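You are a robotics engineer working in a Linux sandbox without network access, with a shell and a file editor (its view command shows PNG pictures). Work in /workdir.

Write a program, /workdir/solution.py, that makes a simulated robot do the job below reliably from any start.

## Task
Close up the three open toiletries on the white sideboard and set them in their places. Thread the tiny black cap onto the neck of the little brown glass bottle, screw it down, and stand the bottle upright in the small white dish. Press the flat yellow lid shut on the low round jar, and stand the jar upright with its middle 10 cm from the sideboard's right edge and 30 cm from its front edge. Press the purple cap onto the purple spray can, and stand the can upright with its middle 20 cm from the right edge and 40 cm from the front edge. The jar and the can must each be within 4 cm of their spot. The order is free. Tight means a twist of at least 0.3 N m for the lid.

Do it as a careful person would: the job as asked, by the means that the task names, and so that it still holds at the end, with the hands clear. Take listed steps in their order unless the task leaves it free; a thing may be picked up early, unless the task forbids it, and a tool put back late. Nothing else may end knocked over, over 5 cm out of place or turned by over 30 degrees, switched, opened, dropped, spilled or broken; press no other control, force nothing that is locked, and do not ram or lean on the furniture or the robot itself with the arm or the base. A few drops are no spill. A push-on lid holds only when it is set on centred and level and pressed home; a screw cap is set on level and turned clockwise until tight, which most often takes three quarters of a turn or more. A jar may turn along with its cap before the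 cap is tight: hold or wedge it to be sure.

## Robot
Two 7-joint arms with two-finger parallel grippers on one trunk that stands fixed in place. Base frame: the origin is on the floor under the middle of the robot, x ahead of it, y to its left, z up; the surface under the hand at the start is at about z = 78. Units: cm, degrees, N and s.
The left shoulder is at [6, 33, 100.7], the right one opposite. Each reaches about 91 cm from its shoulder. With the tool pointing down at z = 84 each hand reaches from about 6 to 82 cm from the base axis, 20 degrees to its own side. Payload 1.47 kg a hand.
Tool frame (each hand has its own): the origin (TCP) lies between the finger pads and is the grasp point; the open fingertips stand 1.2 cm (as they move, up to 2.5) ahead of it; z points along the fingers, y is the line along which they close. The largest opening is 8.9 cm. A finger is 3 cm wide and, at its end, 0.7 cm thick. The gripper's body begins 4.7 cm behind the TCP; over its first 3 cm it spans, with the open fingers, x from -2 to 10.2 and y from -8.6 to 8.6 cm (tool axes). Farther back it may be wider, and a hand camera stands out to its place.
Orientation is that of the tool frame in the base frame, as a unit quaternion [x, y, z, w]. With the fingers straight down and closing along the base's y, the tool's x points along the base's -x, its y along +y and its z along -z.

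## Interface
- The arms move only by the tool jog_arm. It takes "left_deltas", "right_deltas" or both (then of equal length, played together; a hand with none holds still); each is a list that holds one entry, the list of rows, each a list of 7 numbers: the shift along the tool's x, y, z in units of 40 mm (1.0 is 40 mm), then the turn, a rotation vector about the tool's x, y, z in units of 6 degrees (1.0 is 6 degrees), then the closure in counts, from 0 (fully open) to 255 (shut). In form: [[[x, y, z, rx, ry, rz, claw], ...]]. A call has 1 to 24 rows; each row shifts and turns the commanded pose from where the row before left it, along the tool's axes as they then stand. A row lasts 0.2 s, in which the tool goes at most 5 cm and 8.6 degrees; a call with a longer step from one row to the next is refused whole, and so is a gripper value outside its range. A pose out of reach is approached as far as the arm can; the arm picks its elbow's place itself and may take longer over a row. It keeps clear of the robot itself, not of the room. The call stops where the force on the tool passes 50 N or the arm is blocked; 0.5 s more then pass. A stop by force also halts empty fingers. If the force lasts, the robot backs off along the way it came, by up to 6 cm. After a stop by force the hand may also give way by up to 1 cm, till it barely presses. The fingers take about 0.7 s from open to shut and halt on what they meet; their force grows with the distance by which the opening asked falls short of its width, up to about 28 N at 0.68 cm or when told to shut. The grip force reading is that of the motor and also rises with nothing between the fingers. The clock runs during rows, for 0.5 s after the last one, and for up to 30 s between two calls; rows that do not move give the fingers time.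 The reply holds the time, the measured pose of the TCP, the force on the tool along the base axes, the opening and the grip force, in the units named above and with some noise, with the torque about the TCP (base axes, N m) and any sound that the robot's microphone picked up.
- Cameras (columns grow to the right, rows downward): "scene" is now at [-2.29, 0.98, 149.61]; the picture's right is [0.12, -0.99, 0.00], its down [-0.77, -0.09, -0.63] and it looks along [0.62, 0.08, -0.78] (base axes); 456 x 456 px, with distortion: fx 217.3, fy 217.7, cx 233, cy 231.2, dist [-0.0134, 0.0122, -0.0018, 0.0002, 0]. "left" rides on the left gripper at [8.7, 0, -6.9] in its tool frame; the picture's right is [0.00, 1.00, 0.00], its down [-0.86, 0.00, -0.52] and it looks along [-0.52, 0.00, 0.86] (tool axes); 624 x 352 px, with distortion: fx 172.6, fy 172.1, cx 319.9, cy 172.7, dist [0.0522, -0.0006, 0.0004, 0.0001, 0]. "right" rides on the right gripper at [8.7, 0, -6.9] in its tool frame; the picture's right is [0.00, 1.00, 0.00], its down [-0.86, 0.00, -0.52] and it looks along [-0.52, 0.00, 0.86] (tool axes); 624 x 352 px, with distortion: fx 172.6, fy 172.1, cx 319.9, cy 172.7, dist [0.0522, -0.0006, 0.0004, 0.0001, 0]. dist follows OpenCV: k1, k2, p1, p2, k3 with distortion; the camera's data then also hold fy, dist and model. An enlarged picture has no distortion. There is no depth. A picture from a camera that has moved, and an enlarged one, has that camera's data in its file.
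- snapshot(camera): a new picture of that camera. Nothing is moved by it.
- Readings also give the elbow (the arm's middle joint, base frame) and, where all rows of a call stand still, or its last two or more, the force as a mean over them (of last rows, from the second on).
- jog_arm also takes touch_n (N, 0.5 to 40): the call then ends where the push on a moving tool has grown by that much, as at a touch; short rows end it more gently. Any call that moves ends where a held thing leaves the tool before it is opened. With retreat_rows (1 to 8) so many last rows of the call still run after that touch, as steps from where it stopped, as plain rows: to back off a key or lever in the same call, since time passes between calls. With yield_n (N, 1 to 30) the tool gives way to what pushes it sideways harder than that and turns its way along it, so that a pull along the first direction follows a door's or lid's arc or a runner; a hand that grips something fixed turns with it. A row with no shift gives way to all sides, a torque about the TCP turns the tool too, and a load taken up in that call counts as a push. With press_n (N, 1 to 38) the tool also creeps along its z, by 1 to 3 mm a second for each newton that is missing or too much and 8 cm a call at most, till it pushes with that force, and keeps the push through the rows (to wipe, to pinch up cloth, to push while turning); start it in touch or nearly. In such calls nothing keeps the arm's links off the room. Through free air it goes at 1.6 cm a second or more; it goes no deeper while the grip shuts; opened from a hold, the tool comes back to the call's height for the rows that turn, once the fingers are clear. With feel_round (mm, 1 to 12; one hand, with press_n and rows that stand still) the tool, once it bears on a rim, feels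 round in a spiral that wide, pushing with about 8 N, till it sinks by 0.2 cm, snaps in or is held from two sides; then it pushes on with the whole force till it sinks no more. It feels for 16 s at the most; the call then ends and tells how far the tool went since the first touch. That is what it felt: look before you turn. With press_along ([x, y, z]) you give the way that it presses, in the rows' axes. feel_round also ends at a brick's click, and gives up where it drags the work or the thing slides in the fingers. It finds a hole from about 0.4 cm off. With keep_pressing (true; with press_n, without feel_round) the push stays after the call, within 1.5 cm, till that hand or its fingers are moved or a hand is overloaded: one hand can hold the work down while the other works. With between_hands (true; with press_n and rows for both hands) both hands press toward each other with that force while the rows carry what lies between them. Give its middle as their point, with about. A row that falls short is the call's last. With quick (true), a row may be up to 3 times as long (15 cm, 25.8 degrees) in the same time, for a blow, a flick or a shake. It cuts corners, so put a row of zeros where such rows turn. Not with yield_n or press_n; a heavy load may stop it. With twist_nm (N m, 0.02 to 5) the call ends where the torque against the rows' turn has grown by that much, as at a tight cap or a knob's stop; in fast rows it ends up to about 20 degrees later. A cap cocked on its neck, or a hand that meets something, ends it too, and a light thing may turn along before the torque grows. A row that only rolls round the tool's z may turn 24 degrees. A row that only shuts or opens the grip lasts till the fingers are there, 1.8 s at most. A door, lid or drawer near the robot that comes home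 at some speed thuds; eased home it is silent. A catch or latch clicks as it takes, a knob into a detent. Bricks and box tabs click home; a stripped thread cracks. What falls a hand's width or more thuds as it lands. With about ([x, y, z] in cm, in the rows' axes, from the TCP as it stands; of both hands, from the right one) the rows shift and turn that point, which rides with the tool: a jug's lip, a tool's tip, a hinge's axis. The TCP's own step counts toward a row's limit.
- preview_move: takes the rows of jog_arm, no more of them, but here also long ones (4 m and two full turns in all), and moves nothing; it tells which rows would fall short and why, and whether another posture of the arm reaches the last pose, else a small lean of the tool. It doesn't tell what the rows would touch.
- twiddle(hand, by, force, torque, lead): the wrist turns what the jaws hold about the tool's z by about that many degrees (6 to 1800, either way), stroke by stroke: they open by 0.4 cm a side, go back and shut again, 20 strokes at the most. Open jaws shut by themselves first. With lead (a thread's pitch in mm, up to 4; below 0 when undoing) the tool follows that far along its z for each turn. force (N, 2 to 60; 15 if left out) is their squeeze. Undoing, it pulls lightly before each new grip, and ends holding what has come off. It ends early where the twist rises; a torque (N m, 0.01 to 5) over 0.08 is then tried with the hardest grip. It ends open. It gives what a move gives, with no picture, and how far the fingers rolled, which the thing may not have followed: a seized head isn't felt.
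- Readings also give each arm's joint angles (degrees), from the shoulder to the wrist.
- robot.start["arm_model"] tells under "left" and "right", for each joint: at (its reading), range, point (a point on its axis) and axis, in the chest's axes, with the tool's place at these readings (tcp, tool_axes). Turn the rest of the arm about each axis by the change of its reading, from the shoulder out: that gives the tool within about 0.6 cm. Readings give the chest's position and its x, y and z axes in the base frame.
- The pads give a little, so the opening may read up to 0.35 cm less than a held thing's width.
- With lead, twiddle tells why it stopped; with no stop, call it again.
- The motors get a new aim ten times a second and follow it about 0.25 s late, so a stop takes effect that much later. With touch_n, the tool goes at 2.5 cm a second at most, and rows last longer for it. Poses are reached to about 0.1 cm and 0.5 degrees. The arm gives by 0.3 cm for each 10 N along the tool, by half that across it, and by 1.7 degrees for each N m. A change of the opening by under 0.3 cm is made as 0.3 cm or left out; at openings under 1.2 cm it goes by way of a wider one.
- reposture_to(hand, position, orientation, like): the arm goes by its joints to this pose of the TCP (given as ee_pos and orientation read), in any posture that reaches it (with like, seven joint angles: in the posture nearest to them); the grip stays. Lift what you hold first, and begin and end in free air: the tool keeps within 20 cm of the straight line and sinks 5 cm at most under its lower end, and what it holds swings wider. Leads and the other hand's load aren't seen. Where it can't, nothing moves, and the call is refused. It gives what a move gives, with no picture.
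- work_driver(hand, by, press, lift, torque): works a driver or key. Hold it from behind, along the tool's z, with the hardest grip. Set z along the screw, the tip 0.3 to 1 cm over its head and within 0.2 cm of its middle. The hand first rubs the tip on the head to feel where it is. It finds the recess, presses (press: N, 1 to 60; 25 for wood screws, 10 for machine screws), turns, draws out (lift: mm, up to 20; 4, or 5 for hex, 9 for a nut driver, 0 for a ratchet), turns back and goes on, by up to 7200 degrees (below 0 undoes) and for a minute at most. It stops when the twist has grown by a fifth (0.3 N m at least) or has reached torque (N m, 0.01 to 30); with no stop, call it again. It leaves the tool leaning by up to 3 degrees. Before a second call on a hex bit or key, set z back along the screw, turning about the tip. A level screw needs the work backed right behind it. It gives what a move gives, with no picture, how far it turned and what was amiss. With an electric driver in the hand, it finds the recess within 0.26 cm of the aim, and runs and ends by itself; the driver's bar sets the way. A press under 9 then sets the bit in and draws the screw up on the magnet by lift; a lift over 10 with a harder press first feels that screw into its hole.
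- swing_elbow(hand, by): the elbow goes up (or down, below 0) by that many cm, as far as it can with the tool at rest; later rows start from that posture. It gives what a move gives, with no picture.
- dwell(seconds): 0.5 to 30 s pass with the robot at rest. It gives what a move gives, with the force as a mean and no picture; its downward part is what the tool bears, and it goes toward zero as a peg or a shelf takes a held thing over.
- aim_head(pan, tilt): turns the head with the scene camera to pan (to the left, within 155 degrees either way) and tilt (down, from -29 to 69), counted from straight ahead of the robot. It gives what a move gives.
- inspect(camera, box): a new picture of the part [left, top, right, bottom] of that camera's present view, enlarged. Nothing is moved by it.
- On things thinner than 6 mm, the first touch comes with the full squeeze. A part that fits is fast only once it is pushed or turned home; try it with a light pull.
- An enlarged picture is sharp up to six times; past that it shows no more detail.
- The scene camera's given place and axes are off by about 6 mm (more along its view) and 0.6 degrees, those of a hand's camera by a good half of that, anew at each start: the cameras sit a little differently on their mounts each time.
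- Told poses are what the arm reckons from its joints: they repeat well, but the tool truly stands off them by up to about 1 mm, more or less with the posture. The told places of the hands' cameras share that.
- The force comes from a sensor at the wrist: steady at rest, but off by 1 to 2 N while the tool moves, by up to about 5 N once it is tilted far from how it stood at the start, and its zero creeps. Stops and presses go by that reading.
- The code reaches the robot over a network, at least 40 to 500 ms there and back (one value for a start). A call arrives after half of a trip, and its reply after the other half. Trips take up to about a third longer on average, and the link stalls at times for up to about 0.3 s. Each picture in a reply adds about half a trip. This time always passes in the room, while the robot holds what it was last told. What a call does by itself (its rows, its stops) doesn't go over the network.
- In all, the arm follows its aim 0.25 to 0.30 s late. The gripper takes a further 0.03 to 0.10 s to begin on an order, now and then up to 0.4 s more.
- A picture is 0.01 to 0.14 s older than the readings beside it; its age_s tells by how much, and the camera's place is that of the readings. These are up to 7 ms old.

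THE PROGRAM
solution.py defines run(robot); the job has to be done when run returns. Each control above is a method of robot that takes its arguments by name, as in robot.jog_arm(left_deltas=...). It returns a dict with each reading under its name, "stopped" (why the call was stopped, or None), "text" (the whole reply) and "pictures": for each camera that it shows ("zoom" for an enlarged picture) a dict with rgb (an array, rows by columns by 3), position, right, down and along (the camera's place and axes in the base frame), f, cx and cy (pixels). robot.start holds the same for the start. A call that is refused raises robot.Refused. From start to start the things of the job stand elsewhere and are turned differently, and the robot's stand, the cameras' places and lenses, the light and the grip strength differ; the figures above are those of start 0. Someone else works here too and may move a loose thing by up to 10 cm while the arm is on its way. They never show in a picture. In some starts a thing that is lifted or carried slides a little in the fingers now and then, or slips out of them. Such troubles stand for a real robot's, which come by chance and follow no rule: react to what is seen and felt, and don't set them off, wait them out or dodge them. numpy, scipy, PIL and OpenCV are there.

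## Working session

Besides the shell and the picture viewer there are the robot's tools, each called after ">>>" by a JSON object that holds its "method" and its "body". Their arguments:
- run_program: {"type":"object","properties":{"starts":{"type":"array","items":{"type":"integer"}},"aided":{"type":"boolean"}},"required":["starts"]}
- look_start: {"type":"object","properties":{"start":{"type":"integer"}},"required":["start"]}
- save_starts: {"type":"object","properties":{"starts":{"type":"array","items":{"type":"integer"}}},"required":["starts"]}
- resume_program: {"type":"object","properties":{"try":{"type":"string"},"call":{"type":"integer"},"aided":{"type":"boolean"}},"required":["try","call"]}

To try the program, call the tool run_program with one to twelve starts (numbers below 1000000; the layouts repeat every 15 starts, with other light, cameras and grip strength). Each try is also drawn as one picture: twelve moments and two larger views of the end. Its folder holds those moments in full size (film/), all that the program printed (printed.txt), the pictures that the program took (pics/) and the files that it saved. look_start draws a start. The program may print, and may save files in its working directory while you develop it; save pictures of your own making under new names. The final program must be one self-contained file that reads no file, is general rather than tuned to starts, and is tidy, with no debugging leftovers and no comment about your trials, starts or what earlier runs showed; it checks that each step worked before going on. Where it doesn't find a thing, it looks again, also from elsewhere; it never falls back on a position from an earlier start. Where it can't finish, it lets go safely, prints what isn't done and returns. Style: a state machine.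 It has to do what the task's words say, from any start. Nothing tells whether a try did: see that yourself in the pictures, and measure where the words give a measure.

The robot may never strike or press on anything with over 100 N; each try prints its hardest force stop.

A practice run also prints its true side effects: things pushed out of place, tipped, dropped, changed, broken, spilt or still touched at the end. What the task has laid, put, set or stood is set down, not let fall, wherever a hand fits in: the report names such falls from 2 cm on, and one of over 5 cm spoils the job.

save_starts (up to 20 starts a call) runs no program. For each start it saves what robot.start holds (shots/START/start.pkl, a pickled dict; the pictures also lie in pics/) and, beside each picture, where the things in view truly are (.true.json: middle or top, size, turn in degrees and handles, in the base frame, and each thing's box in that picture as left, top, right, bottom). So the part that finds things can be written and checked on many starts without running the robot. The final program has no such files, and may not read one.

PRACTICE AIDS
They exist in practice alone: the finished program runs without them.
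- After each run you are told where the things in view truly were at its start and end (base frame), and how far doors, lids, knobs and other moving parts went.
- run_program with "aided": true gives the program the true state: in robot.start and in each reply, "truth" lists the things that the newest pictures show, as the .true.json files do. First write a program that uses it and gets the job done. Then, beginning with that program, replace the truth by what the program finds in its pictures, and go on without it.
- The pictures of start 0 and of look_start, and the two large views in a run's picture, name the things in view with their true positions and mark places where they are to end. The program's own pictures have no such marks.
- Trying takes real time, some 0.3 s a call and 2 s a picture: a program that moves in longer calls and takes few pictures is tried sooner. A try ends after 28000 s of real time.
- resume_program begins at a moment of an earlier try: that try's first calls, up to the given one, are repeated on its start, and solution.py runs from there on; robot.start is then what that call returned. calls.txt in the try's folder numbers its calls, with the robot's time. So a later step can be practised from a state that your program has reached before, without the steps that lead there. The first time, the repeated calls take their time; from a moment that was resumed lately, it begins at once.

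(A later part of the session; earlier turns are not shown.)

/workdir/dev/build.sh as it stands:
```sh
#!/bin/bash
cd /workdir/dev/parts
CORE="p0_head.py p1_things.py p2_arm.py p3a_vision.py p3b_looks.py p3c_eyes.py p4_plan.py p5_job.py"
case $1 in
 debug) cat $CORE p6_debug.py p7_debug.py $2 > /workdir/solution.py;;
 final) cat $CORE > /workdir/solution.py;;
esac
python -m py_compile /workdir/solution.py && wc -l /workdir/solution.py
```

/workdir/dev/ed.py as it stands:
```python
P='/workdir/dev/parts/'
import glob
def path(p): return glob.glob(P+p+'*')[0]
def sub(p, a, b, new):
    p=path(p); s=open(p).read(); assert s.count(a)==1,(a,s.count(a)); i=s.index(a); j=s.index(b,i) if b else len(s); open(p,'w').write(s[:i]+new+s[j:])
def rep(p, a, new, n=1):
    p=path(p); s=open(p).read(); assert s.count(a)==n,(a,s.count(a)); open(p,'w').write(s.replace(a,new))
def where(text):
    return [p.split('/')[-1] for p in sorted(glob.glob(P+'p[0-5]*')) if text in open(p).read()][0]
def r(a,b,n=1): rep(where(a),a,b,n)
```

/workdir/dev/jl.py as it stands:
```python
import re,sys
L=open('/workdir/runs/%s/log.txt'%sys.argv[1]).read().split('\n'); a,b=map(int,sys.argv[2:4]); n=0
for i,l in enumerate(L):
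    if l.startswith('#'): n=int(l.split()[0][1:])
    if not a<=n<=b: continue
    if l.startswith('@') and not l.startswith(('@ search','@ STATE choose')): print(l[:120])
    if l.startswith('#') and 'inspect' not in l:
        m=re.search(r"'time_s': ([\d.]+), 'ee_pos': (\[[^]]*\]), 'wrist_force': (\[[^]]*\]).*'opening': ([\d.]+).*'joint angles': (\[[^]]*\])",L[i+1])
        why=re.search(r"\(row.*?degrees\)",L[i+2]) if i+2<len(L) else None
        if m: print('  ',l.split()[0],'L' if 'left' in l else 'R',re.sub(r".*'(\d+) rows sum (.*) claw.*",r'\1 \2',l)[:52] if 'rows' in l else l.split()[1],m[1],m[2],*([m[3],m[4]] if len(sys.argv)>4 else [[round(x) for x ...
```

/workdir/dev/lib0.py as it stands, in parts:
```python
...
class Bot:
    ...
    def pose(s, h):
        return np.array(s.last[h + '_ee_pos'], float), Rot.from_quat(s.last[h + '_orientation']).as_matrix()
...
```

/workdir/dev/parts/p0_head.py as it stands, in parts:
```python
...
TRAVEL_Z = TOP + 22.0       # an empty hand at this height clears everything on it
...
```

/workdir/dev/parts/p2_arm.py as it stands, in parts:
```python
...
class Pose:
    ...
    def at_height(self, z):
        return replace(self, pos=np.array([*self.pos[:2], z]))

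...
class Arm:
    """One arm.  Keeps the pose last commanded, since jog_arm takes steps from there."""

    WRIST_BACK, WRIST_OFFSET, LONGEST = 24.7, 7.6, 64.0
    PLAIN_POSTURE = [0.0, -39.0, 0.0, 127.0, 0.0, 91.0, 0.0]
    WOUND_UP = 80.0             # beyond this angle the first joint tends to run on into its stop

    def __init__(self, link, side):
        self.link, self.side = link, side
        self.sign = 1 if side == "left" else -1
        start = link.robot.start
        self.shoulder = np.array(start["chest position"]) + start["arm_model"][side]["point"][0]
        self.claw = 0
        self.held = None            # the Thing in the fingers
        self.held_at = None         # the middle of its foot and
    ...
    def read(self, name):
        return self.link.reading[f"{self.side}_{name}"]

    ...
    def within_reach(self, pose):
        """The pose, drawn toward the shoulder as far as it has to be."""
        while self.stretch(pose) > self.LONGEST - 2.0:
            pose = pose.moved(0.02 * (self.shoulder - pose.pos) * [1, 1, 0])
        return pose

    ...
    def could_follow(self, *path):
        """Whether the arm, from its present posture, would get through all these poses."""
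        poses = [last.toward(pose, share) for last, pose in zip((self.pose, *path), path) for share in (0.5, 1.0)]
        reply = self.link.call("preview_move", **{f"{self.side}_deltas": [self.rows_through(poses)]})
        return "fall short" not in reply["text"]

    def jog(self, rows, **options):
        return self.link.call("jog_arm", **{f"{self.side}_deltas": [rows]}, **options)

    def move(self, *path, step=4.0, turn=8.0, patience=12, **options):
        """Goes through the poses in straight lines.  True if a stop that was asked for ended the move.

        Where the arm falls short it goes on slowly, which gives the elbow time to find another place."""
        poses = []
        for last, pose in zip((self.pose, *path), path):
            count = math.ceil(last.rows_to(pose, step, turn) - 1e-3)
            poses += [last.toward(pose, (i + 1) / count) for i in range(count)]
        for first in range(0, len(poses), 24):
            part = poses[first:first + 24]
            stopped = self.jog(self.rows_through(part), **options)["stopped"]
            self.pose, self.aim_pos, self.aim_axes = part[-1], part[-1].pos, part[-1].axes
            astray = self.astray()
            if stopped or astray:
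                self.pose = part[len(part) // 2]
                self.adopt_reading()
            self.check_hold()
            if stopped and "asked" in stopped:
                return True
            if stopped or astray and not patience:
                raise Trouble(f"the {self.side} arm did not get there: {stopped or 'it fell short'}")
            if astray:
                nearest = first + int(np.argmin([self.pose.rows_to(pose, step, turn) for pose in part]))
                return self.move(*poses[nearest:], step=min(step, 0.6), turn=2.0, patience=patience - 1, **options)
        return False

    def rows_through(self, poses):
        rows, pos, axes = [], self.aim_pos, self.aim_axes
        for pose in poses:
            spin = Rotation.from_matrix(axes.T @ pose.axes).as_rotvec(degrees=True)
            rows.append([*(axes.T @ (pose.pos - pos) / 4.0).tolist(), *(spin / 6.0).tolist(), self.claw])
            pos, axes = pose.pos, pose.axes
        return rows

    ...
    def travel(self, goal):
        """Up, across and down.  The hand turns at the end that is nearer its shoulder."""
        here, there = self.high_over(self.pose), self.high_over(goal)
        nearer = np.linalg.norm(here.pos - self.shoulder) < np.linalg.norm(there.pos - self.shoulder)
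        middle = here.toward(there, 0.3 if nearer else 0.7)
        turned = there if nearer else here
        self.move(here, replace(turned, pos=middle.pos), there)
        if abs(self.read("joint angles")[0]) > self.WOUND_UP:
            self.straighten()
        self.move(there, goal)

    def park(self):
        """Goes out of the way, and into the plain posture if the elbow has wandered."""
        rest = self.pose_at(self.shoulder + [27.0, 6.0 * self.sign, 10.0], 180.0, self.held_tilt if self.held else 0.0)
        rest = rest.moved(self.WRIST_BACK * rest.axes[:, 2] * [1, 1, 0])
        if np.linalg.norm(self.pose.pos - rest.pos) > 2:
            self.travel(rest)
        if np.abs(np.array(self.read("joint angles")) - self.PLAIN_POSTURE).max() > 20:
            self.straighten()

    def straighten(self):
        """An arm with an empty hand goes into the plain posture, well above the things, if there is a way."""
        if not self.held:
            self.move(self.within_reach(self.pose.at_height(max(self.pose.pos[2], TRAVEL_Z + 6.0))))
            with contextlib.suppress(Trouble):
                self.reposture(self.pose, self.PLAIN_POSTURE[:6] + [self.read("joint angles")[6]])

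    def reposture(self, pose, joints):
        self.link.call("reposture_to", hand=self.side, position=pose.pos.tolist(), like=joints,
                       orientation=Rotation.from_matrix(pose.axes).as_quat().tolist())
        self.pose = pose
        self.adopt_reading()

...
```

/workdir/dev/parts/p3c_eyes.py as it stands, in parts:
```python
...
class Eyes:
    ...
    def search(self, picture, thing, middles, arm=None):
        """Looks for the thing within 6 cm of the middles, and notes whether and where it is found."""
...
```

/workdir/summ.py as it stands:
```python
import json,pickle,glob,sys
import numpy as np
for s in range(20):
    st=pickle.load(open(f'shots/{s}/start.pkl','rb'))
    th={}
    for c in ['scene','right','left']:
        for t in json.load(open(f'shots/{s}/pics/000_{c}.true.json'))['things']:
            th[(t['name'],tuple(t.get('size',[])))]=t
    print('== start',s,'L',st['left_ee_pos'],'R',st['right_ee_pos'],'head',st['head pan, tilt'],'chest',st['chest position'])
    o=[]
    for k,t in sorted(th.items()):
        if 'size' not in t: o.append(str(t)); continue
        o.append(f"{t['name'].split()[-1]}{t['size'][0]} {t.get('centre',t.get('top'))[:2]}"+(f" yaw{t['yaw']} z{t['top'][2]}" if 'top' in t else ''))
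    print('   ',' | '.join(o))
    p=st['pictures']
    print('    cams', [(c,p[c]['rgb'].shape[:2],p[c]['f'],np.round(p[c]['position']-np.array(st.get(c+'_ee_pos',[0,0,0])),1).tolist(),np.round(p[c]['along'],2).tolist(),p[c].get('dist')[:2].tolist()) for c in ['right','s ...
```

>>> {"method": "run_program", "body": {"starts": [7001,7,12,0,3,1,14,2], "aided": true}}

```text
start 7001: the program ran to its end; ended at 533 s after 295 calls; force stops 0; side effects: none; picture: runs/048_start7001/film.png
truly, at the start (base frame, cm): oil dropper bottle middle [56.9, -22.3, 82.0], turned 148.0 degrees; trinket dish middle [82.3, -12.1, 79.2], turned -22.0 degrees; body butter jar middle [47.4, -17.1, 80.5], turned -107.0 degrees; white sideboard top top [58.0, 35.0, 78.0], turned -90.0 degrees; hair spray can middle [45.7, 16.3, 85.7], turned -168.0 degrees; lid middle [36.0, 10.0, 80.1], turned -90.0 degrees; lid middle [37.0, -5.0, 78.9], turned -90.0 degrees; lid middle [36.0, -20.0, 78.5], turned -90.0 degrees
truly, at the end (base frame, cm): oil dropper bottle middle [81.6, -12.1, 82.8], turned 15.0 degrees; trinket dish middle [82.3, -12.1, 79.2], turned -22.0 degrees; body butter jar middle [54.2, -30.3, 80.5], turned 146.0 degrees; white sideboard top top [58.0, 35.0, 78.0], turned -90.0 degrees; hair spray can middle [64.4, -20.3, 85.7], turned 152.0 degrees; lid middle [54.2, -30.3, 82.8], turned 159.0 degrees; lid middle [64.4, -20.3, 92.4], turned -129.0 degrees; hairbrush middle [61.3, 38.6, 79.6], turned 9.0 degrees
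truly, parts that move: sideboard right door turns from 0 (shut) to 88 (open) degrees: 0 at the start, 0 to 0 on the way, 0 at the end; sideboard top drawer slides from 0 (shut) to 400 (open) mm: 0 at the start, 0 to 0 on the way, 0 at the end
All three are closed and stand in their places.

start 7: the program ran to its end; ended at 492 s after 289 calls; force stops 0; side effects: none; picture: runs/048_start7/film.png
truly, at the start (base frame, cm): oil dropper bottle middle [56.7, 3.5, 82.0], turned -157.0 degrees; trinket dish middle [86.7, -2.1, 79.2], turned 2.0 degrees; body butter jar middle [57.0, -14.0, 80.5], turned -150.0 degrees; white sideboard top top [68.0, 40.0, 78.0], turned -90.0 degrees; hair spray can middle [69.3, 12.7, 85.7], turned -3.0 degrees; lid middle [46.0, 15.0, 80.1], turned -90.0 degrees; lid middle [46.0, -15.0, 78.5], turned -90.0 degrees; lid middle [47.0, 0.0, 78.9], turned -90.0 degrees
truly, at the end (base frame, cm): oil dropper bottle middle [86.7, -2.1, 82.8], turned 162.0 degrees; trinket dish middle [86.7, -2.1, 79.2], turned 2.0 degrees; body butter jar middle [64.6, -24.9, 80.5], turned -163.0 degrees; white sideboard top top [68.0, 40.0, 78.0], turned -90.0 degrees; hair spray can middle [74.8, -14.8, 85.7], turned -29.0 degrees; tail comb middle [39.5, -62.0, 75.9], turned -82.0 degrees; lid middle [64.6, -24.9, 82.8], turned -106.0 degrees
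truly, parts that move: sideboard right door turns from 0 (shut) to 88 (open) degrees: 0 at the start, 0 to 0 on the way, 0 at the end; sideboard top drawer slides from 0 (shut) to 400 (open) mm: 0 at the start, 0 to 0 on the way, 0 at the end
All three are closed and stand in their places.

start 12: the program ran to its end; ended at 506 s after 288 calls; force stops 0; side effects: none; picture: runs/048_start12/film.png
truly, at the start (base frame, cm): oil dropper bottle middle [29.7, 1.4, 82.0], turned -19.0 degrees; trinket dish middle [84.3, 20.9, 79.2], turned -145.0 degrees; body butter jar middle [47.5, -12.6, 80.5], turned -135.0 degrees; white sideboard top top [58.0, 45.0, 78.0], turned -90.0 degrees; hair spray can middle [39.3, -1.2, 85.7], turned 42.0 degrees; lid middle [36.0, -10.0, 78.5], turned -90.0 degrees; lid middle [37.0, 5.0, 78.9], turned -90.0 degrees; lid middle [36.0, 20.0, 80.1], turned -90.0 degrees
truly, at the end (base frame, cm): oil dropper bottle middle [84.5, 20.9, 82.8], turned 66.0 degrees; trinket dish middle [84.3, 20.9, 79.2], turned -145.0 degrees; body butter jar middle [54.5, -20.3, 80.5], turned -146.0 degrees; white sideboard top top [58.0, 45.0, 78.0], turned -90.0 degrees; hair spray can middle [64.4, -10.2, 85.7], turned 20.0 degrees; lid middle [54.5, -20.3, 82.8], turned -113.0 degrees; tail comb middle [29.5, -57.0, 75.9], turned -82.0 degrees
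truly, parts that move: sideboard top drawer slides from 0 (shut) to 400 (open) mm: 0 at the start, 0 to 0 on the way, 0 at the end; sideboard right door turns from 0 (shut) to 88 (open) degrees: 0 at the start, 0 to 0 on the way, 0 at the end
All three are closed and stand in their places.

start 0: the program ran to its end; ended at 548 s after 318 calls; force stops 0; side effects: none; picture: runs/048_start0/film.png
truly, at the start (base frame, cm): oil dropper bottle middle [59.1, 6.8, 82.0], turned 58.0 degrees; trinket dish middle [89.4, 16.0, 79.2], turned -151.0 degrees; body butter jar middle [59.4, -11.3, 80.5], turned 25.0 degrees; white sideboard top top [68.0, 45.0, 78.0], turned -90.0 degrees; hair spray can middle [46.3, 27.9, 85.7], turned 94.0 degrees; lid middle [46.0, -10.0, 78.5], turned -90.0 degrees; lid middle [47.0, 5.0, 78.9], turned -90.0 degrees; lid middle [46.0, 20.0, 80.1], turned -90.0 degrees
truly, at the end (base frame, cm): oil dropper bottle middle [89.5, 16.0, 82.8], turned 63.0 degrees; trinket dish middle [89.4, 16.0, 79.2], turned -151.0 degrees; body butter jar middle [64.6, -19.8, 80.5], turned 14.0 degrees; white sideboard top top [68.0, 45.0, 78.0], turned -90.0 degrees; hair spray can middle [74.7, -9.8, 85.7], turned 57.0 degrees; tail comb middle [39.5, -57.0, 75.9], turned -82.0 degrees
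truly, parts that move: sideboard right door turns from 0 (shut) to 88 (open) degrees: 0 at the start, 0 to 0 on the way, 0 at the end; sideboard top drawer slides from 0 (shut) to 400 (open) mm: 0 at the start, 0 to 0 on the way, 0 at the end
All three are closed and stand in their places.

start 3: the program ran to its end; ended at 541 s after 295 calls; force stops 0; side effects: none; picture: runs/048_start3/film.png
truly, at the start (base frame, cm): oil dropper bottle middle [61.0, 6.1, 82.0], turned -155.0 degrees; trinket dish middle [77.3, -4.3, 79.2], turned 4.0 degrees; body butter jar middle [62.5, -17.6, 80.5], turned -180.0 degrees; white sideboard top top [73.0, 40.0, 78.0], turned -90.0 degrees; hair spray can middle [52.3, 24.2, 85.7], turned 50.0 degrees; lid middle [51.0, 15.0, 80.1], turned -90.0 degrees; lid middle [51.0, -15.0, 78.5], turned -90.0 degrees; lid middle [52.0, 0.0, 78.9], turned -90.0 degrees
truly, at the end (base frame, cm): oil dropper bottle middle [77.4, -4.4, 82.8], turned -165.0 degrees; trinket dish middle [77.3, -4.3, 79.2], turned 4.0 degrees; body butter jar middle [69.6, -25.0, 80.5], turned 172.0 degrees; white sideboard top top [73.0, 40.0, 78.0], turned -90.0 degrees; hair spray can middle [79.8, -14.7, 85.7], turned 13.0 degrees
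truly, parts that move: sideboard right door turns from 0 (shut) to 88 (open) degrees: 0 at the start, 0 to 0 on the way, 0 at the end; sideboard top drawer slides from 0 (shut) to 400 (open) mm: 0 at the start, 0 to 0 on the way, 0 at the end
All three are closed and stand in their places.

start 1: the program ran to its end; ended at 649 s after 307 calls; force stops 0; side effects: none; picture: runs/048_start1/film.png
truly, at the start (base frame, cm): oil dropper bottle middle [73.1, -14.4, 82.0], turned -65.0 degrees; trinket dish middle [77.6, 1.2, 79.2], turned -102.0 degrees; body butter jar middle [65.3, -13.2, 80.5], turned 26.0 degrees; white sideboard top top [73.0, 40.0, 78.0], turned -90.0 degrees; hair spray can middle [46.4, 23.3, 85.7], turned -162.0 degrees; lid middle [51.0, 15.0, 80.1], turned -90.0 degrees; lid middle [52.0, 0.0, 78.9], turned -90.0 degrees; lid middle [51.0, -15.0, 78.5], turned -90.0 degrees
truly, at the end (base frame, cm): oil dropper bottle middle [78.0, 1.1, 82.8], turned -68.0 degrees; trinket dish middle [77.6, 1.2, 79.2], turned -102.0 degrees; body butter jar middle [69.7, -24.9, 80.5], turned 16.0 degrees; white sideboard top top [73.0, 40.0, 78.0], turned -90.0 degrees; hair spray can middle [79.5, -16.4, 85.7], turned 157.0 degrees
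truly, parts that move: sideboard right door turns from 0 (shut) to 88 (open) degrees: 0 at the start, 0 to 0 on the way, 0 at the end; sideboard top drawer slides from 0 (shut) to 400 (open) mm: 0 at the start, 0 to 0 on the way, 0 at the end
All three are closed and stand in their places.

start 14: the program ran to its end; ended at 506 s after 287 calls; force stops 0; side effects: none; picture: runs/048_start14/film.png
truly, at the start (base frame, cm): oil dropper bottle middle [66.9, -5.6, 82.0], turned -27.0 degrees; trinket dish middle [79.0, 21.6, 79.2], turned -59.0 degrees; body butter jar middle [56.9, -12.0, 80.5], turned -13.0 degrees; white sideboard top top [68.0, 45.0, 78.0], turned -90.0 degrees; hair spray can middle [66.8, 11.0, 85.7], turned -148.0 degrees; lid middle [46.0, 20.0, 80.1], turned -90.0 degrees; lid middle [47.0, 5.0, 78.9], turned -90.0 degrees; lid middle [46.0, -10.0, 78.5], turned -90.0 degrees
truly, at the end (base frame, cm): oil dropper bottle middle [79.2, 21.6, 82.8], turned 9.0 degrees; trinket dish middle [79.0, 21.6, 79.2], turned -59.0 degrees; body butter jar middle [64.5, -20.0, 80.5], turned 7.0 degrees; white sideboard top top [68.0, 45.0, 78.0], turned -90.0 degrees; hair spray can middle [74.5, -9.9, 85.7], turned -166.0 degrees; tail comb middle [39.5, -57.0, 75.9], turned -82.0 degrees
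truly, parts that move: sideboard right door turns from 0 (shut) to 88 (open) degrees: 0 at the start, 0 to 0 on the way, 0 at the end; sideboard top drawer slides from 0 (shut) to 400 (open) mm: 0 at the start, 0 to 0 on the way, 0 at the end
All three are closed and stand in their places.

start 2: the program ran to its end; ended at 477 s after 291 calls; force stops 0; side effects: none; picture: runs/048_start2/film.png
truly, at the start (base frame, cm): oil dropper bottle middle [47.6, 14.9, 82.0], turned 150.0 degrees; trinket dish middle [71.7, 17.1, 79.2], turned -165.0 degrees; body butter jar middle [54.8, -6.7, 80.5], turned -125.0 degrees; white sideboard top top [63.0, 45.0, 78.0], turned -90.0 degrees; hair spray can middle [56.4, 22.6, 85.7], turned 94.0 degrees; lid middle [41.0, 20.0, 80.1], turned -90.0 degrees; lid middle [42.0, 5.0, 78.9], turned -90.0 degrees; lid middle [41.0, -10.0, 78.5], turned -90.0 degrees; hairbrush middle [67.4, 34.0, 79.6], turned 1.0 degrees
truly, at the end (base frame, cm): oil dropper bottle middle [72.2, 17.0, 82.8], turned 151.0 degrees; trinket dish middle [71.7, 17.1, 79.2], turned -165.0 degrees; body butter jar middle [59.7, -20.2, 80.5], turned -139.0 degrees; white sideboard top top [63.0, 45.0, 78.0], turned -90.0 degrees; hair spray can middle [69.6, -10.3, 85.7], turned 65.0 degrees; tail comb middle [34.5, -57.0, 75.9], turned -82.0 degrees; lid middle [59.7, -20.2, 82.8], turned -110.0 degrees
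truly, parts that move: sideboard right door turns from 0 (shut) to 88 (open) degrees: 0 at the start, 0 to 0 on the way, 0 at the end; sideboard top drawer slides from 0 (shut) to 400 (open) mm: 0 at the start, 0 to 0 on the way, 0 at the end
All three are closed and stand in their places.
```

```bash
cd /workdir; grep -c "would fall short" runs/048_*/log.txt; grep -h "would fall short" runs/048_*/log.txt | cut -c1-200; grep -h "short by" runs/048_*/log.txt | grep -v would | cut -c1-160; for r in 7001 1 2; do grep -h "STATE approach\|^@ glance\|STATE set_down" runs/048_start$r/log.txt | tail -5| cut -c1-120; done; python dev/summ.py '048*' | tail -22
```

```text
runs/048_start0/log.txt:0
runs/048_start1/log.txt:0
runs/048_start12/log.txt:0
runs/048_start14/log.txt:0
runs/048_start2/log.txt:0
runs/048_start3/log.txt:0
runs/048_start7/log.txt:0
runs/048_start7001/log.txt:0
    right hand out of reach, approached as far as the arm can: row 12 (row 12: joint 1 at its end (1 is at the shoulder); short by 0.6 cm and 0.0 degrees) | rig
@ STATE approach 353.4 ('black cap', 'right', 0.0, [45.3, -7.5, 84.6], 'h 23.30', 'turned 0')
@ STATE approach 477.8 ('closed bottle', 'right', -35.0, [82.8, -11.8, 78.8], 'h 26.82', 'turned 262')
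@ glance right fit 0.50 [ 82.38 -12.  ] [0.08 0.1 ]
@ glance right fit 0.37 [ 82.3  -12.08] [0.   0.02]
@ STATE set_down 513.0 ('closed bottle', 'right', -35.0, [82.3, -12.1, 78.8], 'h 4.93', 'turned 262')
@ STATE approach 445.0 ('black cap', 'right', 0.0, [57.6, -7.8, 84.6], 'h 23.31', 'turned 0')
@ STATE approach 594.4 ('closed bottle', 'left', -35.0, [77.6, 1.2, 78.8], 'h 26.82', 'turned 262')
@ glance left fit 0.58 [77.78  1.36] [0.18 0.16]
@ glance left fit 0.39 [77.78  1.29] [0.18 0.09]
@ STATE set_down 628.4 ('closed bottle', 'left', -35.0, [77.8, 1.3, 78.8], 'h 5.10', 'turned 262')
@ STATE approach 317.4 ('black cap', 'right', 0.0, [50.4, 8.8, 84.6], 'h 23.26', 'turned 0')
@ STATE approach 435.7 ('closed bottle', 'left', -15.0, [71.9, 17.4, 78.8], 'h 26.62', 'turned 268')
@ glance left fit 0.35 [71.73 17.22] [0.03 0.12]
@ glance left fit 0.37 [71.65 17.22] [-0.05  0.12]
@ STATE set_down 462.6 ('closed bottle', 'left', -15.0, [71.7, 17.2, 78.8], 'h 5.09', 'turned 268')
048_start7001 press_lid h 0.06, turned 0 | press_lid h 0.58, turned 0 | screw_cap h 0.29, turned 0 | leave_bottle h 0.37, turned 262 | glance right fit 0.50 [ 82.38 -12.  ] [0.08 0.1 ] | glance right fit 0.37 [ 82.3  -12.08] [0.   0.02]
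('search', False, 'bottle') 3 fit min 0.57 med 0.58 
('search', True, 'black cap') 57 fit min 0.72 med 0.75 
('search', True, 'bottle') 60 fit min 0.19 med 0.55 
('search', True, 'can') 19 fit min 0.50 med 0.52 
('search', True, 'closed bottle') 16 fit min 0.54 med 0.60 
('search', True, 'closed can') 54 fit min 0.47 med 0.56 
('search', True, 'closed jar') 43 fit min 0.48 med 0.59 
('search', True, 'dish') 73 fit min 0.48 med 0.57 
('search', True, 'jar') 30 fit min 0.50 med 0.63 
('search', True, 'purple cap') 19 fit min 0.60 med 0.62 
('search', True, 'yellow lid') 30 fit min 0.56 med 0.68 
('sight', False, 'black cap') 16 fit min 0.58 med 0.63 err med 0.05 max 0.16
('sight', False, 'bottle') 40 fit min 0.55 med 0.60 err med 0.16 max 0.35
('sight', False, 'can') 19 fit min 0.32 med 0.38 err med 0.11 max 0.21
('sight', False, 'closed bottle') 24 fit min 0.48 med 0.60 err med 0.14 max 0.30
('sight', False, 'closed can') 32 fit min 0.41 med 0.45 err med 0.13 max 0.25
('sight', False, 'closed jar') 32 fit min 0.56 med 0.63 err med 0.09 max 0.20
('sight', False, 'jar') 16 fit min 0.66 med 0.71 err med 0.06 max 0.16
('sight', False, 'neck') 8 fit min 0.45 med 0.47 err med 0.08 max 0.13
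('sight', False, 'purple cap') 16 fit min 0.46 med 0.54 err med 0.14 max 0.20
('sight', False, 'yellow lid') 160 fit min 0.34 med 0.66 err med 0.04 max 0.11
```

```bash
cd /workdir; f=$(grep -l "short by" runs/048_*/log.txt); echo $f; n=$(grep -B2 "short by" $f | grep '^#' | head -1 | cut -d' ' -f1 | tr -d '#'); python dev/jl.py $(basename $(dirname $f)) $((n-22)) $((n+6)) | grep -v "^@ \(sight\|watch\|glance\)" | cut -c1-200
```

```text
runs/048_start7001/log.txt
   #261 L 4 [7.88, 0.0, -1.39, 0.0, 0.0, 0.0] 468.8 [45.24, -6.1, 90.47] [19, 20, 5, 129, 104, 68, -150]  
@ STATE survey 468.8 
   #262 L 24 [8.27, 5.78, -42.36, 54.61, -56.42, -43.02] 474.3 [34.54, 35.26, 109.72] [-42, -58, 15, 143, 31, 80, -52]  
   #263 L 5 [-1.15, -3.81, -1.32, 6.11, -23.51, -29.33] 476.1 [33.49, 39.29, 110.59] [-57, -44, 27, 126, 18, 95, -24]  
   #264 L reposture_to 477.8 [32.99, 38.97, 110.67] [-20, -38, 5, 127, 3, 91, -4]  
@ STATE approach 477.8 ('closed bottle', 'right', -35.0, [82.8, -11.8, 78.8], 'h 26.82', 'turned 262')
   #266 R 1 [0.0, 0.0, 0.0, 0.0, 0.0, 0.0] 479.7 [33.02, -39.0, 110.73] [6, -40, -12, 127, -8, 92, 9]  
   #267 R 20 [20.12, -1.89, 24.73, 27.1, 34.83, -84.92] 484.7 [45.18, -7.95, 100.12] [76, -24, -49, 137, 16, 38, -63]  
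   #269 R 3 [-4.82, -0.09, 6.75, 0.0, 0.0, 0.0] 486.5 [45.05, -8.01, 91.83] [90, -18, -64, 144, 27, 26, -77]  
   #271 R 1 [-0.02, 0.02, -0.01, 0.0, 0.0, 0.0] 487.9 [45.08, -7.98, 91.92] [90, -18, -64, 144, 27, 26, -77]  
   #272 R 1 [-0.2, 0.02, 0.12, -0.16, -0.25, -0.2] 488.9 [45.06, -8.1, 91.68] [91, -18, -65, 144, 28, 25, -77]  
@ STATE rehearse 488.9 ('closed bottle', 'right', -35.0, [82.8, -11.8, 78.8], 'h 7.77', 'turned 262')
@ STATE take 488.9 ('closed bottle', 'right', -35.0, [82.8, -11.8, 78.8], 'h 7.77', 'turned 262')
   #274 R 18 [-4.93, 0.0, 7.04, 0.0, 0.0, 0.0] 493.6 [45.13, -8.07, 83.07] [129, -23, -102, 146, 36, 11, -90]  
   #275 R 1 [0.0, 0.0, 0.0, 0.0, 0.0, 0.0] 494.8 [45.12, -8.07, 83.08] [129, -22, -102, 146, 36, 11, -90]  
@ STATE carry 494.8 ('closed bottle', 'right', -35.0, [82.8, -11.8, 78.8], 'h -0.83', 'turned 262')
   #276 R 4 [1.7, 0.0, -2.43, 0.0, 0.0, 0.0] 496.4 [45.05, -8.07, 86.13] [116, -17, -89, 145, 38, 17, -89]  
   #278 R 18 [5.94, 11.57, 4.16, -30.86, 0.0, 44.07] 503.0 [59.22, -9.38, 86.16] [134, -45, -109, 123, -93, 30, 63]  
   #279 R 18 [11.16, 0.98, 7.81, -30.86, -0.0, 44.07] 507.4 [73.25, -10.59, 86.08] [170, -56, -124, 81, -86, 67, 96]  
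   #282 R 4 [1.61, 0.0, -2.29, 0.0, 0.0, 0.0] 509.8 [73.31, -10.72, 88.86] [169, -54, -122, 80, -84, 69, 94]  
   #283 R 12 [6.72, -3.7, 4.71, 0.0, 0.0, 0.0] 513.0 [81.38, -11.49, 88.84] [175, -83, -89, 52, -120, 87, 77] (row 12: joint 1 at its end (1 is at the shoulder); short by 0.6 cm and 0.0 degrees) 
@ STATE set_down 513.0 ('closed bottle', 'right', -35.0, [82.3, -12.1, 78.8], 'h 4.93', 'turned 262')
   #286 R 1 [-0.2, 0.48, -0.14, 0.0, 0.0, 0.0] 514.8 [80.89, -11.7, 88.87] [173, -83, -89, 55, -119, 87, 78]  
   #287 R 24 [-3.44, 0.0, 4.91, 0.0, 0.0, 0.0] 520.0 [80.95, -11.72, 83.84] [172, -86, -92, 57, -121, 84, 80]  STOP
   #288 R 1 [0.0, 0.0, 0.0, 0.0, 0.0, 0.0] 521.2 [80.95, -11.72, 83.84] [172, -86, -92, 57, -121, 84, 80]  
   #289 R 3 [4.99, -0.01, -7.05, -0.14, 0.0, -0.1] 522.6 [81.0, -11.78, 92.42] [175, -80, -89, 52, -117, 89, 76]  
```

```bash
cd /workdir; cat > /tmp/hover.py <<'EOF'
import re,glob,ast,sys,collections
rows=[]
for run in sorted(glob.glob('/workdir/runs/*')):
    try: L=open(run+'/log.txt').read().split('\n')
    except OSError: continue
    st='';cur=None
    for i,l in enumerate(L):
        if l.startswith('@ STATE'):
            st=l.split()[2]
            if st=='approach':
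                m=re.search(r"\('([a-z ]+)', '(\w+)', ([-\d.]+), (\[.*?\])",l)
                cur=m and dict(run=run[14:],thing=m[1],side=m[2],tilt=float(m[3]),target=m[4],q=[],take=None,hover=None,short=0); rows+= [cur] if cur else []
            if st in ('survey','recover'): cur=None
        if l.startswith('#') and 'inspect' not in l and cur and cur['side'] in l and i+2<len(L):
            m=re.search(r"'ee_pos': (\[[^]]*\]).*'joint angles': (\[[^]]*\])",L[i+1])
            if m:
                q=ast.literal_eval(m[2]); p=ast.literal_eval(m[1])
                if st=='approach': cur['hover']=q
                if st=='take': cur['take']=q; cur['pos']=p
                if st in('carry','set_down','set_lid_on','turn_over'): cur['q'].append(q); cur['short']+='short by' in L[i+2]
rows=[r for r in rows if r['take'] and r['q'] and r['hover']]
print(len(rows))
G=collections.defaultdict(list)
for r in rows:
    top=max(r['q'],key=lambda q:abs(q[0])); r['top']=top; h=r['hover']
    if abs(top[0])>100 or h[1]<3 and abs(h[2])>30:
        G[(r['thing'],r['side'],r['tilt'],round(h[2]/15),round(top[0]/30))].append(r)
f=lambda q:[round(x) for x in q[:4]]
for k,v in sorted(G.items(),key=lambda kv:abs(kv[1][-1]['hover'][2])):
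    r=v[-1]; print(len(v),r['run'],r['thing'],r['side'][0],r['tilt'],[round(x) for x in r['pos'][:2]],r['target'][:12],'hover',f(r['hover']),'top',f(r['top']),'SHORT' if r['short'] else '')
EOF
python /tmp/hover.py
```

```text
486
1 018_start13 yellow lid r 0.0 [41, -15] [56.0, -13.4 hover [-3, -3, 30, 143] top [-4, 22, 29, 108] 
3 043_start7145 closed bottle l -15.0 [45, 9] [72.3, 16.9, hover [0, -9, 31, 139] top [-3, 37, 21, 84] 
1 019_start2 bottle l 0.0 [47, 15] [50.3, 8.8,  hover [-8, 0, 31, 126] top [-7, 5, 31, 130] 
1 020_start10 black cap r 0.0 [37, -5] [45.5, -7.5, hover [10, 0, 32, 137] top [11, 2, 31, 138] 
1 037_start5 closed can l 0.0 [44, 10] [45.4, 18.2, hover [64, -7, -32, 118] top [62, -4, -31, 125] 
1 045_start12 closed bottle l -62.0 [42, 0] [84.6, 21.4, hover [56, 1, -32, 141] top [53, 11, -30, 140] 
1 028_start13 yellow lid r 0.0 [41, -15] [56.0, -13.4 hover [59, -3, -32, 143] top [59, 12, -37, 130] 
2 021_start28 purple cap l 0.0 [41, 15] [61.9, 21.1, hover [-7, -9, 34, 141] top [-7, -4, 34, 143] 
1 045_start0 purple cap l 0.0 [46, 20] [46.3, 30.1, hover [52, -2, -34, 135] top [50, -6, -32, 132] 
1 020_start12 bottle r 0.0 [30, 1] [42.3, -3.4, hover [20, -8, 34, 133] top [20, -2, 35, 137] 
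1 039_start12 closed bottle l -35.0 [42, 0] [84.4, 21.4, hover [12, -8, 35, 150] top [32, 3, 13, 152] 
2 048_start2 purple cap l 0.0 [41, 20] [57.0, 23.1, hover [-16, -14, 36, 144] top [-17, -9, 38, 147] 
1 043_start7129 closed bottle l -35.0 [42, -3] [80.8, 10.2, hover [7, -4, 40, 146] top [34, 8, 0, 141] 
1 038_start3 closed can l 25.0 [52, 27] [54.3, 25.0, hover [48, -8, -41, 148] top [54, 2, -44, 146] 
3 030_start9 yellow lid r 0.0 [38, -9] [51.4, -12.6 hover [-6, -1, 42, 141] top [-12, 15, 38, 120] 
1 045_start7065 purple cap l 0.0 [46, 20] [49.6, 29.8, hover [65, -3, -46, 135] top [68, 3, -50, 137] 
2 032_start2 purple cap l 0.0 [41, 20] [56.9, 23.0, hover [-30, -17, 50, 144] top [-34, -12, 56, 146] 
1 034_start3 closed can l 0.0 [52, 24] [51.3, 25.0, hover [65, -1, -54, 112] top [62, -1, -52, 122] 
2 020_start11 purple cap l 0.0 [36, 10] [45.7, 16.1, hover [-23, -19, 59, 143] top [-28, -13, 65, 145] 
1 048_start7001 closed bottle r -35.0 [45, -8] [82.8, -11.8 hover [91, -18, -65, 144] top [175, -83, -89, 52] SHORT
1 031_start5 closed bottle l -25.0 [45, 9] [78.7, 13.0, hover [-34, -12, 72, 134] top [-38, -8, 77, 136] 
1 032_start2 bottle l 0.0 [47, 15] [47.2, 8.7,  hover [-49, 0, 72, 126] top [-42, 12, 67, 130] 
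1 019_start4 bottle r 0.0 [29, 3] [42.5, -2.9, hover [-22, -19, 76, 130] top [-78, -28, 114, 124] 
1 037_start3 closed can l 0.0 [52, 24] [51.3, 25.0, hover [92, -5, -79, 113] top [90, -2, -79, 122] 
1 033_start14 purple cap l 25.0 [51, 21] [52.0, 20.8, hover [-77, -38, 82, 137] top [-85, -41, 77, 107] 
1 043_start7001 closed bottle r -62.0 [45, -8] [82.8, -11.8 hover [107, -53, -91, 161] top [175, -92, -93, 80] SHORT
2 028_start12 closed bottle l -62.0 [42, 0] [84.6, 21.4, hover [134, -44, -95, 161] top [169, -54, -139, 84] 
1 034_start5 closed bottle l -15.0 [42, 9] [73.2, 17.9, hover [140, 30, -105, 135] top [130, 27, -92, 139] 
1 020_start11 bottle r -25.0 [57, -23] [51.6, -9.8, hover [113, -22, -105, 123] top [167, -7, -143, 140] 
1 043_start7001 closed bottle r -62.0 [45, -8] [82.8, -11.8 hover [113, -40, -108, 156] top [176, -93, -92, 80] SHORT
1 034_start5 purple cap l 0.0 [36, 20] [44.0, 10.1, hover [124, 69, -111, 147] top [124, 69, -116, 144] 
1 033_start14 closed bottle r 25.0 [67, -5] [61.3, 2.9,  hover [171, -54, -113, 79] top [175, -63, -90, 55] SHORT
1 034_start3 black cap r 25.0 [48, 2] [48.5, -2.0, hover [174, -41, -113, 107] top [176, -71, -90, 90] SHORT
1 020_start8 black cap r 0.0 [47, 5] [55.5, 9.0,  hover [-89, -39, 122, 103] top [-106, -56, 116, 66] 
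1 048_start1 bottle l -55.0 [72, -14] [57.6, -7.9, hover [-122, -55, 149, 79] top [-125, -45, 158, 105] 
```

```bash
cd /workdir/dev; cat > e29.py <<'EOF'
from ed import *
r('''    PLAIN_POSTURE = [0.0, -39.0, 0.0, 127.0, 0.0, 91.0, 0.0]
    WOUND_UP = 80.0             # beyond this angle the first joint tends to run on into its stop
''','''    WOUND_UP = 85.0             # beyond this angle the first joint tends to run on into its stop
''')
r('''        if abs(self.read("joint angles")[0]) > self.WOUND_UP:
            self.straighten()
''','''        if abs(self.read("joint angles")[2]) > 40.0:
            self.straighten()
''')
r('''        if np.abs(np.array(self.read("joint angles")) - self.PLAIN_POSTURE).max() > 20:
''','''        if np.abs(self.read("joint angles")[2:5:2]).max() > 15.0:
''')
sub('p2_arm.py' if where('def straighten')=='p2_arm.py' else where('def straighten'),'    def straighten(self):','    def reposture(','''    def straighten(self):
        """Well above the things, an arm with an empty hand goes into the plain posture: elbow up, wrist untwisted."""
        if not self.held:
            self.move(self.within_reach(self.pose.at_height(max(self.pose.pos[2], TRAVEL_Z + 6.0))))
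            bearing, bend = self.bearing(self.pose.pos), self.read("joint angles")[3]
            spin = self.sign * (self.pose.yaw - bearing)
            plain = [-self.sign * bearing, 0.0, 0.0, bend, 0.0, 60.0 + 1.5 * self.pose.tilt, spin - 180.0]
            with contextlib.suppress(Trouble):
                self.reposture(self.pose, plain)

''')
r('''        return "fall short" not in reply["text"]
''','''        return "fall short" not in reply["text"] and abs(self.read("joint angles")[0]) < self.WOUND_UP
''')
r('''            stopped = self.jog(self.rows_through(part), **options)["stopped"]
            self.pose, self.aim_pos, self.aim_axes = part[-1], part[-1].pos, part[-1].axes
            astray = self.astray()
            if stopped or astray:
''','''            reply = self.jog(self.rows_through(part), **options)
            self.pose, self.aim_pos, self.aim_axes = part[-1], part[-1].pos, part[-1].axes
            stopped, astray = reply["stopped"], self.astray()
            if stopped or astray or "out of reach" in reply["text"]:
''')
EOF
python e29.py && ./build.sh final && python lint.py; ./build.sh debug
```

```text
1729 /workdir/solution.py
long [] trail []
once []
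triple []
[]
1829 /workdir/solution.py
```

>>> {"method": "run_program", "body": {"starts": [7001,7,12,0,1,7017], "aided": true}}

```text
start 7001: the program ran to its end; ended at 544 s after 295 calls; force stops 0; side effects: none; picture: runs/049_start7001/film.png
truly, at the start (base frame, cm): oil dropper bottle middle [56.9, -22.3, 82.0], turned 148.0 degrees; trinket dish middle [82.3, -12.1, 79.2], turned -22.0 degrees; body butter jar middle [47.4, -17.1, 80.5], turned -107.0 degrees; white sideboard top top [58.0, 35.0, 78.0], turned -90.0 degrees; hair spray can middle [45.7, 16.3, 85.7], turned -168.0 degrees; lid middle [36.0, 10.0, 80.1], turned -90.0 degrees; lid middle [37.0, -5.0, 78.9], turned -90.0 degrees; lid middle [36.0, -20.0, 78.5], turned -90.0 degrees
truly, at the end (base frame, cm): oil dropper bottle middle [82.4, -12.1, 82.8], turned 15.0 degrees; trinket dish middle [82.3, -12.1, 79.2], turned -22.0 degrees; body butter jar middle [54.5, -30.4, 80.5], turned 145.0 degrees; white sideboard top top [58.0, 35.0, 78.0], turned -90.0 degrees; hair spray can middle [64.4, -20.4, 85.7], turned 152.0 degrees; lid middle [54.5, -30.4, 82.8], turned 160.0 degrees; lid middle [64.4, -20.4, 92.4], turned -129.0 degrees; hairbrush middle [61.3, 38.6, 79.6], turned 9.0 degrees
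truly, parts that move: sideboard right door turns from 0 (shut) to 88 (open) degrees: 0 at the start, 0 to 0 on the way, 0 at the end; sideboard top drawer slides from 0 (shut) to 400 (open) mm: 0 at the start, 0 to 0 on the way, 0 at the end
All three are closed and stand in their places.

start 7: the program ran to its end; ended at 542 s after 311 calls; force stops 0; side effects: none; picture: runs/049_start7/film.png
truly, at the start (base frame, cm): oil dropper bottle middle [56.7, 3.5, 82.0], turned -157.0 degrees; trinket dish middle [86.7, -2.1, 79.2], turned 2.0 degrees; body butter jar middle [57.0, -14.0, 80.5], turned -150.0 degrees; white sideboard top top [68.0, 40.0, 78.0], turned -90.0 degrees; hair spray can middle [69.3, 12.7, 85.7], turned -3.0 degrees; lid middle [46.0, 15.0, 80.1], turned -90.0 degrees; lid middle [46.0, -15.0, 78.5], turned -90.0 degrees; lid middle [47.0, 0.0, 78.9], turned -90.0 degrees
truly, at the end (base frame, cm): oil dropper bottle middle [86.8, -2.3, 82.8], turned 162.0 degrees; trinket dish middle [86.7, -2.1, 79.2], turned 2.0 degrees; body butter jar middle [64.8, -24.7, 80.5], turned -162.0 degrees; white sideboard top top [68.0, 40.0, 78.0], turned -90.0 degrees; hair spray can middle [74.8, -15.0, 85.7], turned -72.0 degrees; tail comb middle [39.5, -62.0, 75.9], turned -82.0 degrees; lid middle [64.8, -24.7, 82.8], turned -106.0 degrees
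truly, parts that move: sideboard right door turns from 0 (shut) to 88 (open) degrees: 0 at the start, 0 to 0 on the way, 0 at the end; sideboard top drawer slides from 0 (shut) to 400 (open) mm: 0 at the start, 0 to 0 on the way, 0 at the end
The can is set down to be taken anew: it slid in the fingers.
All three are closed and stand in their places.

start 12: the program ran to its end; ended at 503 s after 282 calls; force stops 0; side effects: none; picture: runs/049_start12/film.png
truly, at the start (base frame, cm): oil dropper bottle middle [29.7, 1.4, 82.0], turned -19.0 degrees; trinket dish middle [84.3, 20.9, 79.2], turned -145.0 degrees; body butter jar middle [47.5, -12.6, 80.5], turned -135.0 degrees; white sideboard top top [58.0, 45.0, 78.0], turned -90.0 degrees; hair spray can middle [39.3, -1.2, 85.7], turned 42.0 degrees; lid middle [36.0, -10.0, 78.5], turned -90.0 degrees; lid middle [37.0, 5.0, 78.9], turned -90.0 degrees; lid middle [36.0, 20.0, 80.1], turned -90.0 degrees
truly, at the end (base frame, cm): oil dropper bottle middle [84.5, 20.9, 82.8], turned 66.0 degrees; trinket dish middle [84.3, 20.9, 79.2], turned -145.0 degrees; body butter jar middle [54.5, -20.2, 80.5], turned -146.0 degrees; white sideboard top top [58.0, 45.0, 78.0], turned -90.0 degrees; hair spray can middle [64.4, -10.3, 85.7], turned 20.0 degrees; lid middle [54.5, -20.2, 82.8], turned -112.0 degrees; tail comb middle [29.5, -57.0, 75.9], turned -82.0 degrees
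truly, parts that move: sideboard top drawer slides from 0 (shut) to 400 (open) mm: 0 at the start, 0 to 0 on the way, 0 at the end; sideboard right door turns from 0 (shut) to 88 (open) degrees: 0 at the start, 0 to 0 on the way, 0 at the end
All three are closed and stand in their places.

start 0: the program ran to its end; ended at 590 s after 331 calls; force stops 0; side effects: none; picture: runs/049_start0/film.png
truly, at the start (base frame, cm): oil dropper bottle middle [59.1, 6.8, 82.0], turned 58.0 degrees; trinket dish middle [89.4, 16.0, 79.2], turned -151.0 degrees; body butter jar middle [59.4, -11.3, 80.5], turned 25.0 degrees; white sideboard top top [68.0, 45.0, 78.0], turned -90.0 degrees; hair spray can middle [46.3, 27.9, 85.7], turned 94.0 degrees; lid middle [46.0, -10.0, 78.5], turned -90.0 degrees; lid middle [47.0, 5.0, 78.9], turned -90.0 degrees; lid middle [46.0, 20.0, 80.1], turned -90.0 degrees
truly, at the end (base frame, cm): oil dropper bottle middle [89.7, 15.9, 82.8], turned 62.0 degrees; trinket dish middle [89.4, 16.0, 79.2], turned -151.0 degrees; body butter jar middle [64.8, -19.8, 80.5], turned 15.0 degrees; white sideboard top top [68.0, 45.0, 78.0], turned -90.0 degrees; hair spray can middle [74.5, -9.9, 85.7], turned 48.0 degrees; tail comb middle [39.5, -57.0, 75.9], turned -82.0 degrees
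truly, parts that move: sideboard right door turns from 0 (shut) to 88 (open) degrees: 0 at the start, 0 to 0 on the way, 0 at the end; sideboard top drawer slides from 0 (shut) to 400 (open) mm: 0 at the start, 0 to 0 on the way, 0 at the end
The can is set down to be taken anew: it slid in the fingers.
All three are closed and stand in their places.

start 1: the program ran to its end; ended at 656 s after 306 calls; force stops 0; side effects: none; picture: runs/049_start1/film.png
truly, at the start (base frame, cm): oil dropper bottle middle [73.1, -14.4, 82.0], turned -65.0 degrees; trinket dish middle [77.6, 1.2, 79.2], turned -102.0 degrees; body butter jar middle [65.3, -13.2, 80.5], turned 26.0 degrees; white sideboard top top [73.0, 40.0, 78.0], turned -90.0 degrees; hair spray can middle [46.4, 23.3, 85.7], turned -162.0 degrees; lid middle [51.0, 15.0, 80.1], turned -90.0 degrees; lid middle [52.0, 0.0, 78.9], turned -90.0 degrees; lid middle [51.0, -15.0, 78.5], turned -90.0 degrees
truly, at the end (base frame, cm): oil dropper bottle middle [77.9, 1.3, 82.8], turned -60.0 degrees; trinket dish middle [77.6, 1.2, 79.2], turned -102.0 degrees; body butter jar middle [69.9, -24.8, 80.5], turned 16.0 degrees; white sideboard top top [73.0, 40.0, 78.0], turned -90.0 degrees; hair spray can middle [79.4, -16.5, 85.7], turned 157.0 degrees
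truly, parts that move: sideboard right door turns from 0 (shut) to 88 (open) degrees: 0 at the start, 0 to 0 on the way, 0 at the end; sideboard top drawer slides from 0 (shut) to 400 (open) mm: 0 at the start, 0 to 0 on the way, 0 at the end
All three are closed and stand in their places.

start 7017: the program ran to its end; ended at 547 s after 286 calls; force stops 0; side effects: none; picture: runs/049_start7017/film.png
truly, at the start (base frame, cm): oil dropper bottle middle [29.7, 1.4, 82.0], turned -19.0 degrees; trinket dish middle [84.3, 20.9, 79.2], turned -145.0 degrees; body butter jar middle [47.5, -12.6, 80.5], turned -135.0 degrees; white sideboard top top [58.0, 45.0, 78.0], turned -90.0 degrees; hair spray can middle [39.3, -1.2, 85.7], turned 42.0 degrees; lid middle [36.0, 20.0, 80.1], turned -90.0 degrees; lid middle [37.0, 5.0, 78.9], turned -90.0 degrees; lid middle [36.0, -10.0, 78.5], turned -90.0 degrees
truly, at the end (base frame, cm): oil dropper bottle middle [84.4, 21.0, 82.8], turned 66.0 degrees; trinket dish middle [84.3, 20.9, 79.2], turned -145.0 degrees; body butter jar middle [54.5, -20.2, 80.5], turned -146.0 degrees; white sideboard top top [58.0, 45.0, 78.0], turned -90.0 degrees; hair spray can middle [64.5, -10.2, 85.7], turned 20.0 degrees; lid middle [54.5, -20.2, 82.8], turned -113.0 degrees; tail comb middle [29.5, -57.0, 75.9], turned -82.0 degrees
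truly, parts that move: sideboard top drawer slides from 0 (shut) to 400 (open) mm: 0 at the start, 0 to 0 on the way, 0 at the end; sideboard right door turns from 0 (shut) to 88 (open) degrees: 0 at the start, 0 to 0 on the way, 0 at the end
All three are closed and stand in their places.
```

```bash
cd /workdir; grep -h "short by" runs/049_*/log.txt | cut -c1-160; for f in runs/049_*/log.txt; do echo $f; grep -A1 "reposture_to" $f | grep -B1 -v "^#\|^--" | python -c "
import sys,re
L=[l for l in sys.stdin if not l.startswith('--')]
for a,b in zip(L[::2],L[1::2]):
    like=eval(re.search(r\"'like': (\[[^]]*\])\",a)[1].replace('np.float64','')); m=re.search(r\"'joint angles': (\[[^]]*\])\",b)
    if not m: print('  refused',a[:10]); continue
    q=eval(m[1]); 
    if abs(like[0]+12.5)>2 and like[4]==0 or like[4]==0 and abs(q[2])>20: print('  ',a.split()[0],[round(x) for x in like],[round(x) for x in q])
"; done; grep -h "^@ watch" runs/049_*/log.txt runs/048_*/log.txt | grep -v " 0.0$"
```

```text
runs/049_start0/log.txt
   #19 [58, 0, 0, 62, 0, 60, 0] [57, 29, 1, 63, 0, 89, 0]
runs/049_start1/log.txt
   #28 [36, 0, 0, 57, 0, 60, 120] [36, 32, 0, 58, 0, 90, 120]
   #184 [35, 0, 0, 69, 0, -22, 0] [35, 38, 0, 75, 0, 12, 0]
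runs/049_start12/log.txt
runs/049_start7/log.txt
   #28 [39, 0, 0, 61, 0, 60, 120] [39, 30, 0, 62, 0, 89, 120]
   #283 [41, 0, 0, 107, 0, -22, 0] [59, 0, -18, 130, 2, -5, -2]
runs/049_start7001/log.txt
   #28 [50, 0, 0, 61, 0, 60, 120] [50, 29, 0, 62, 0, 89, 120]
   #173 [12, 0, 0, 105, 0, 38, -45] [49, 0, -42, 105, 13, 66, -54]
runs/049_start7017/log.txt
   #27 [42, 0, 0, 87, 0, 60, 120] [41, 12, 1, 87, 0, 81, 120]
@ watch closed can 2.1
@ watch closed can 2.7
@ watch can 0.75
```

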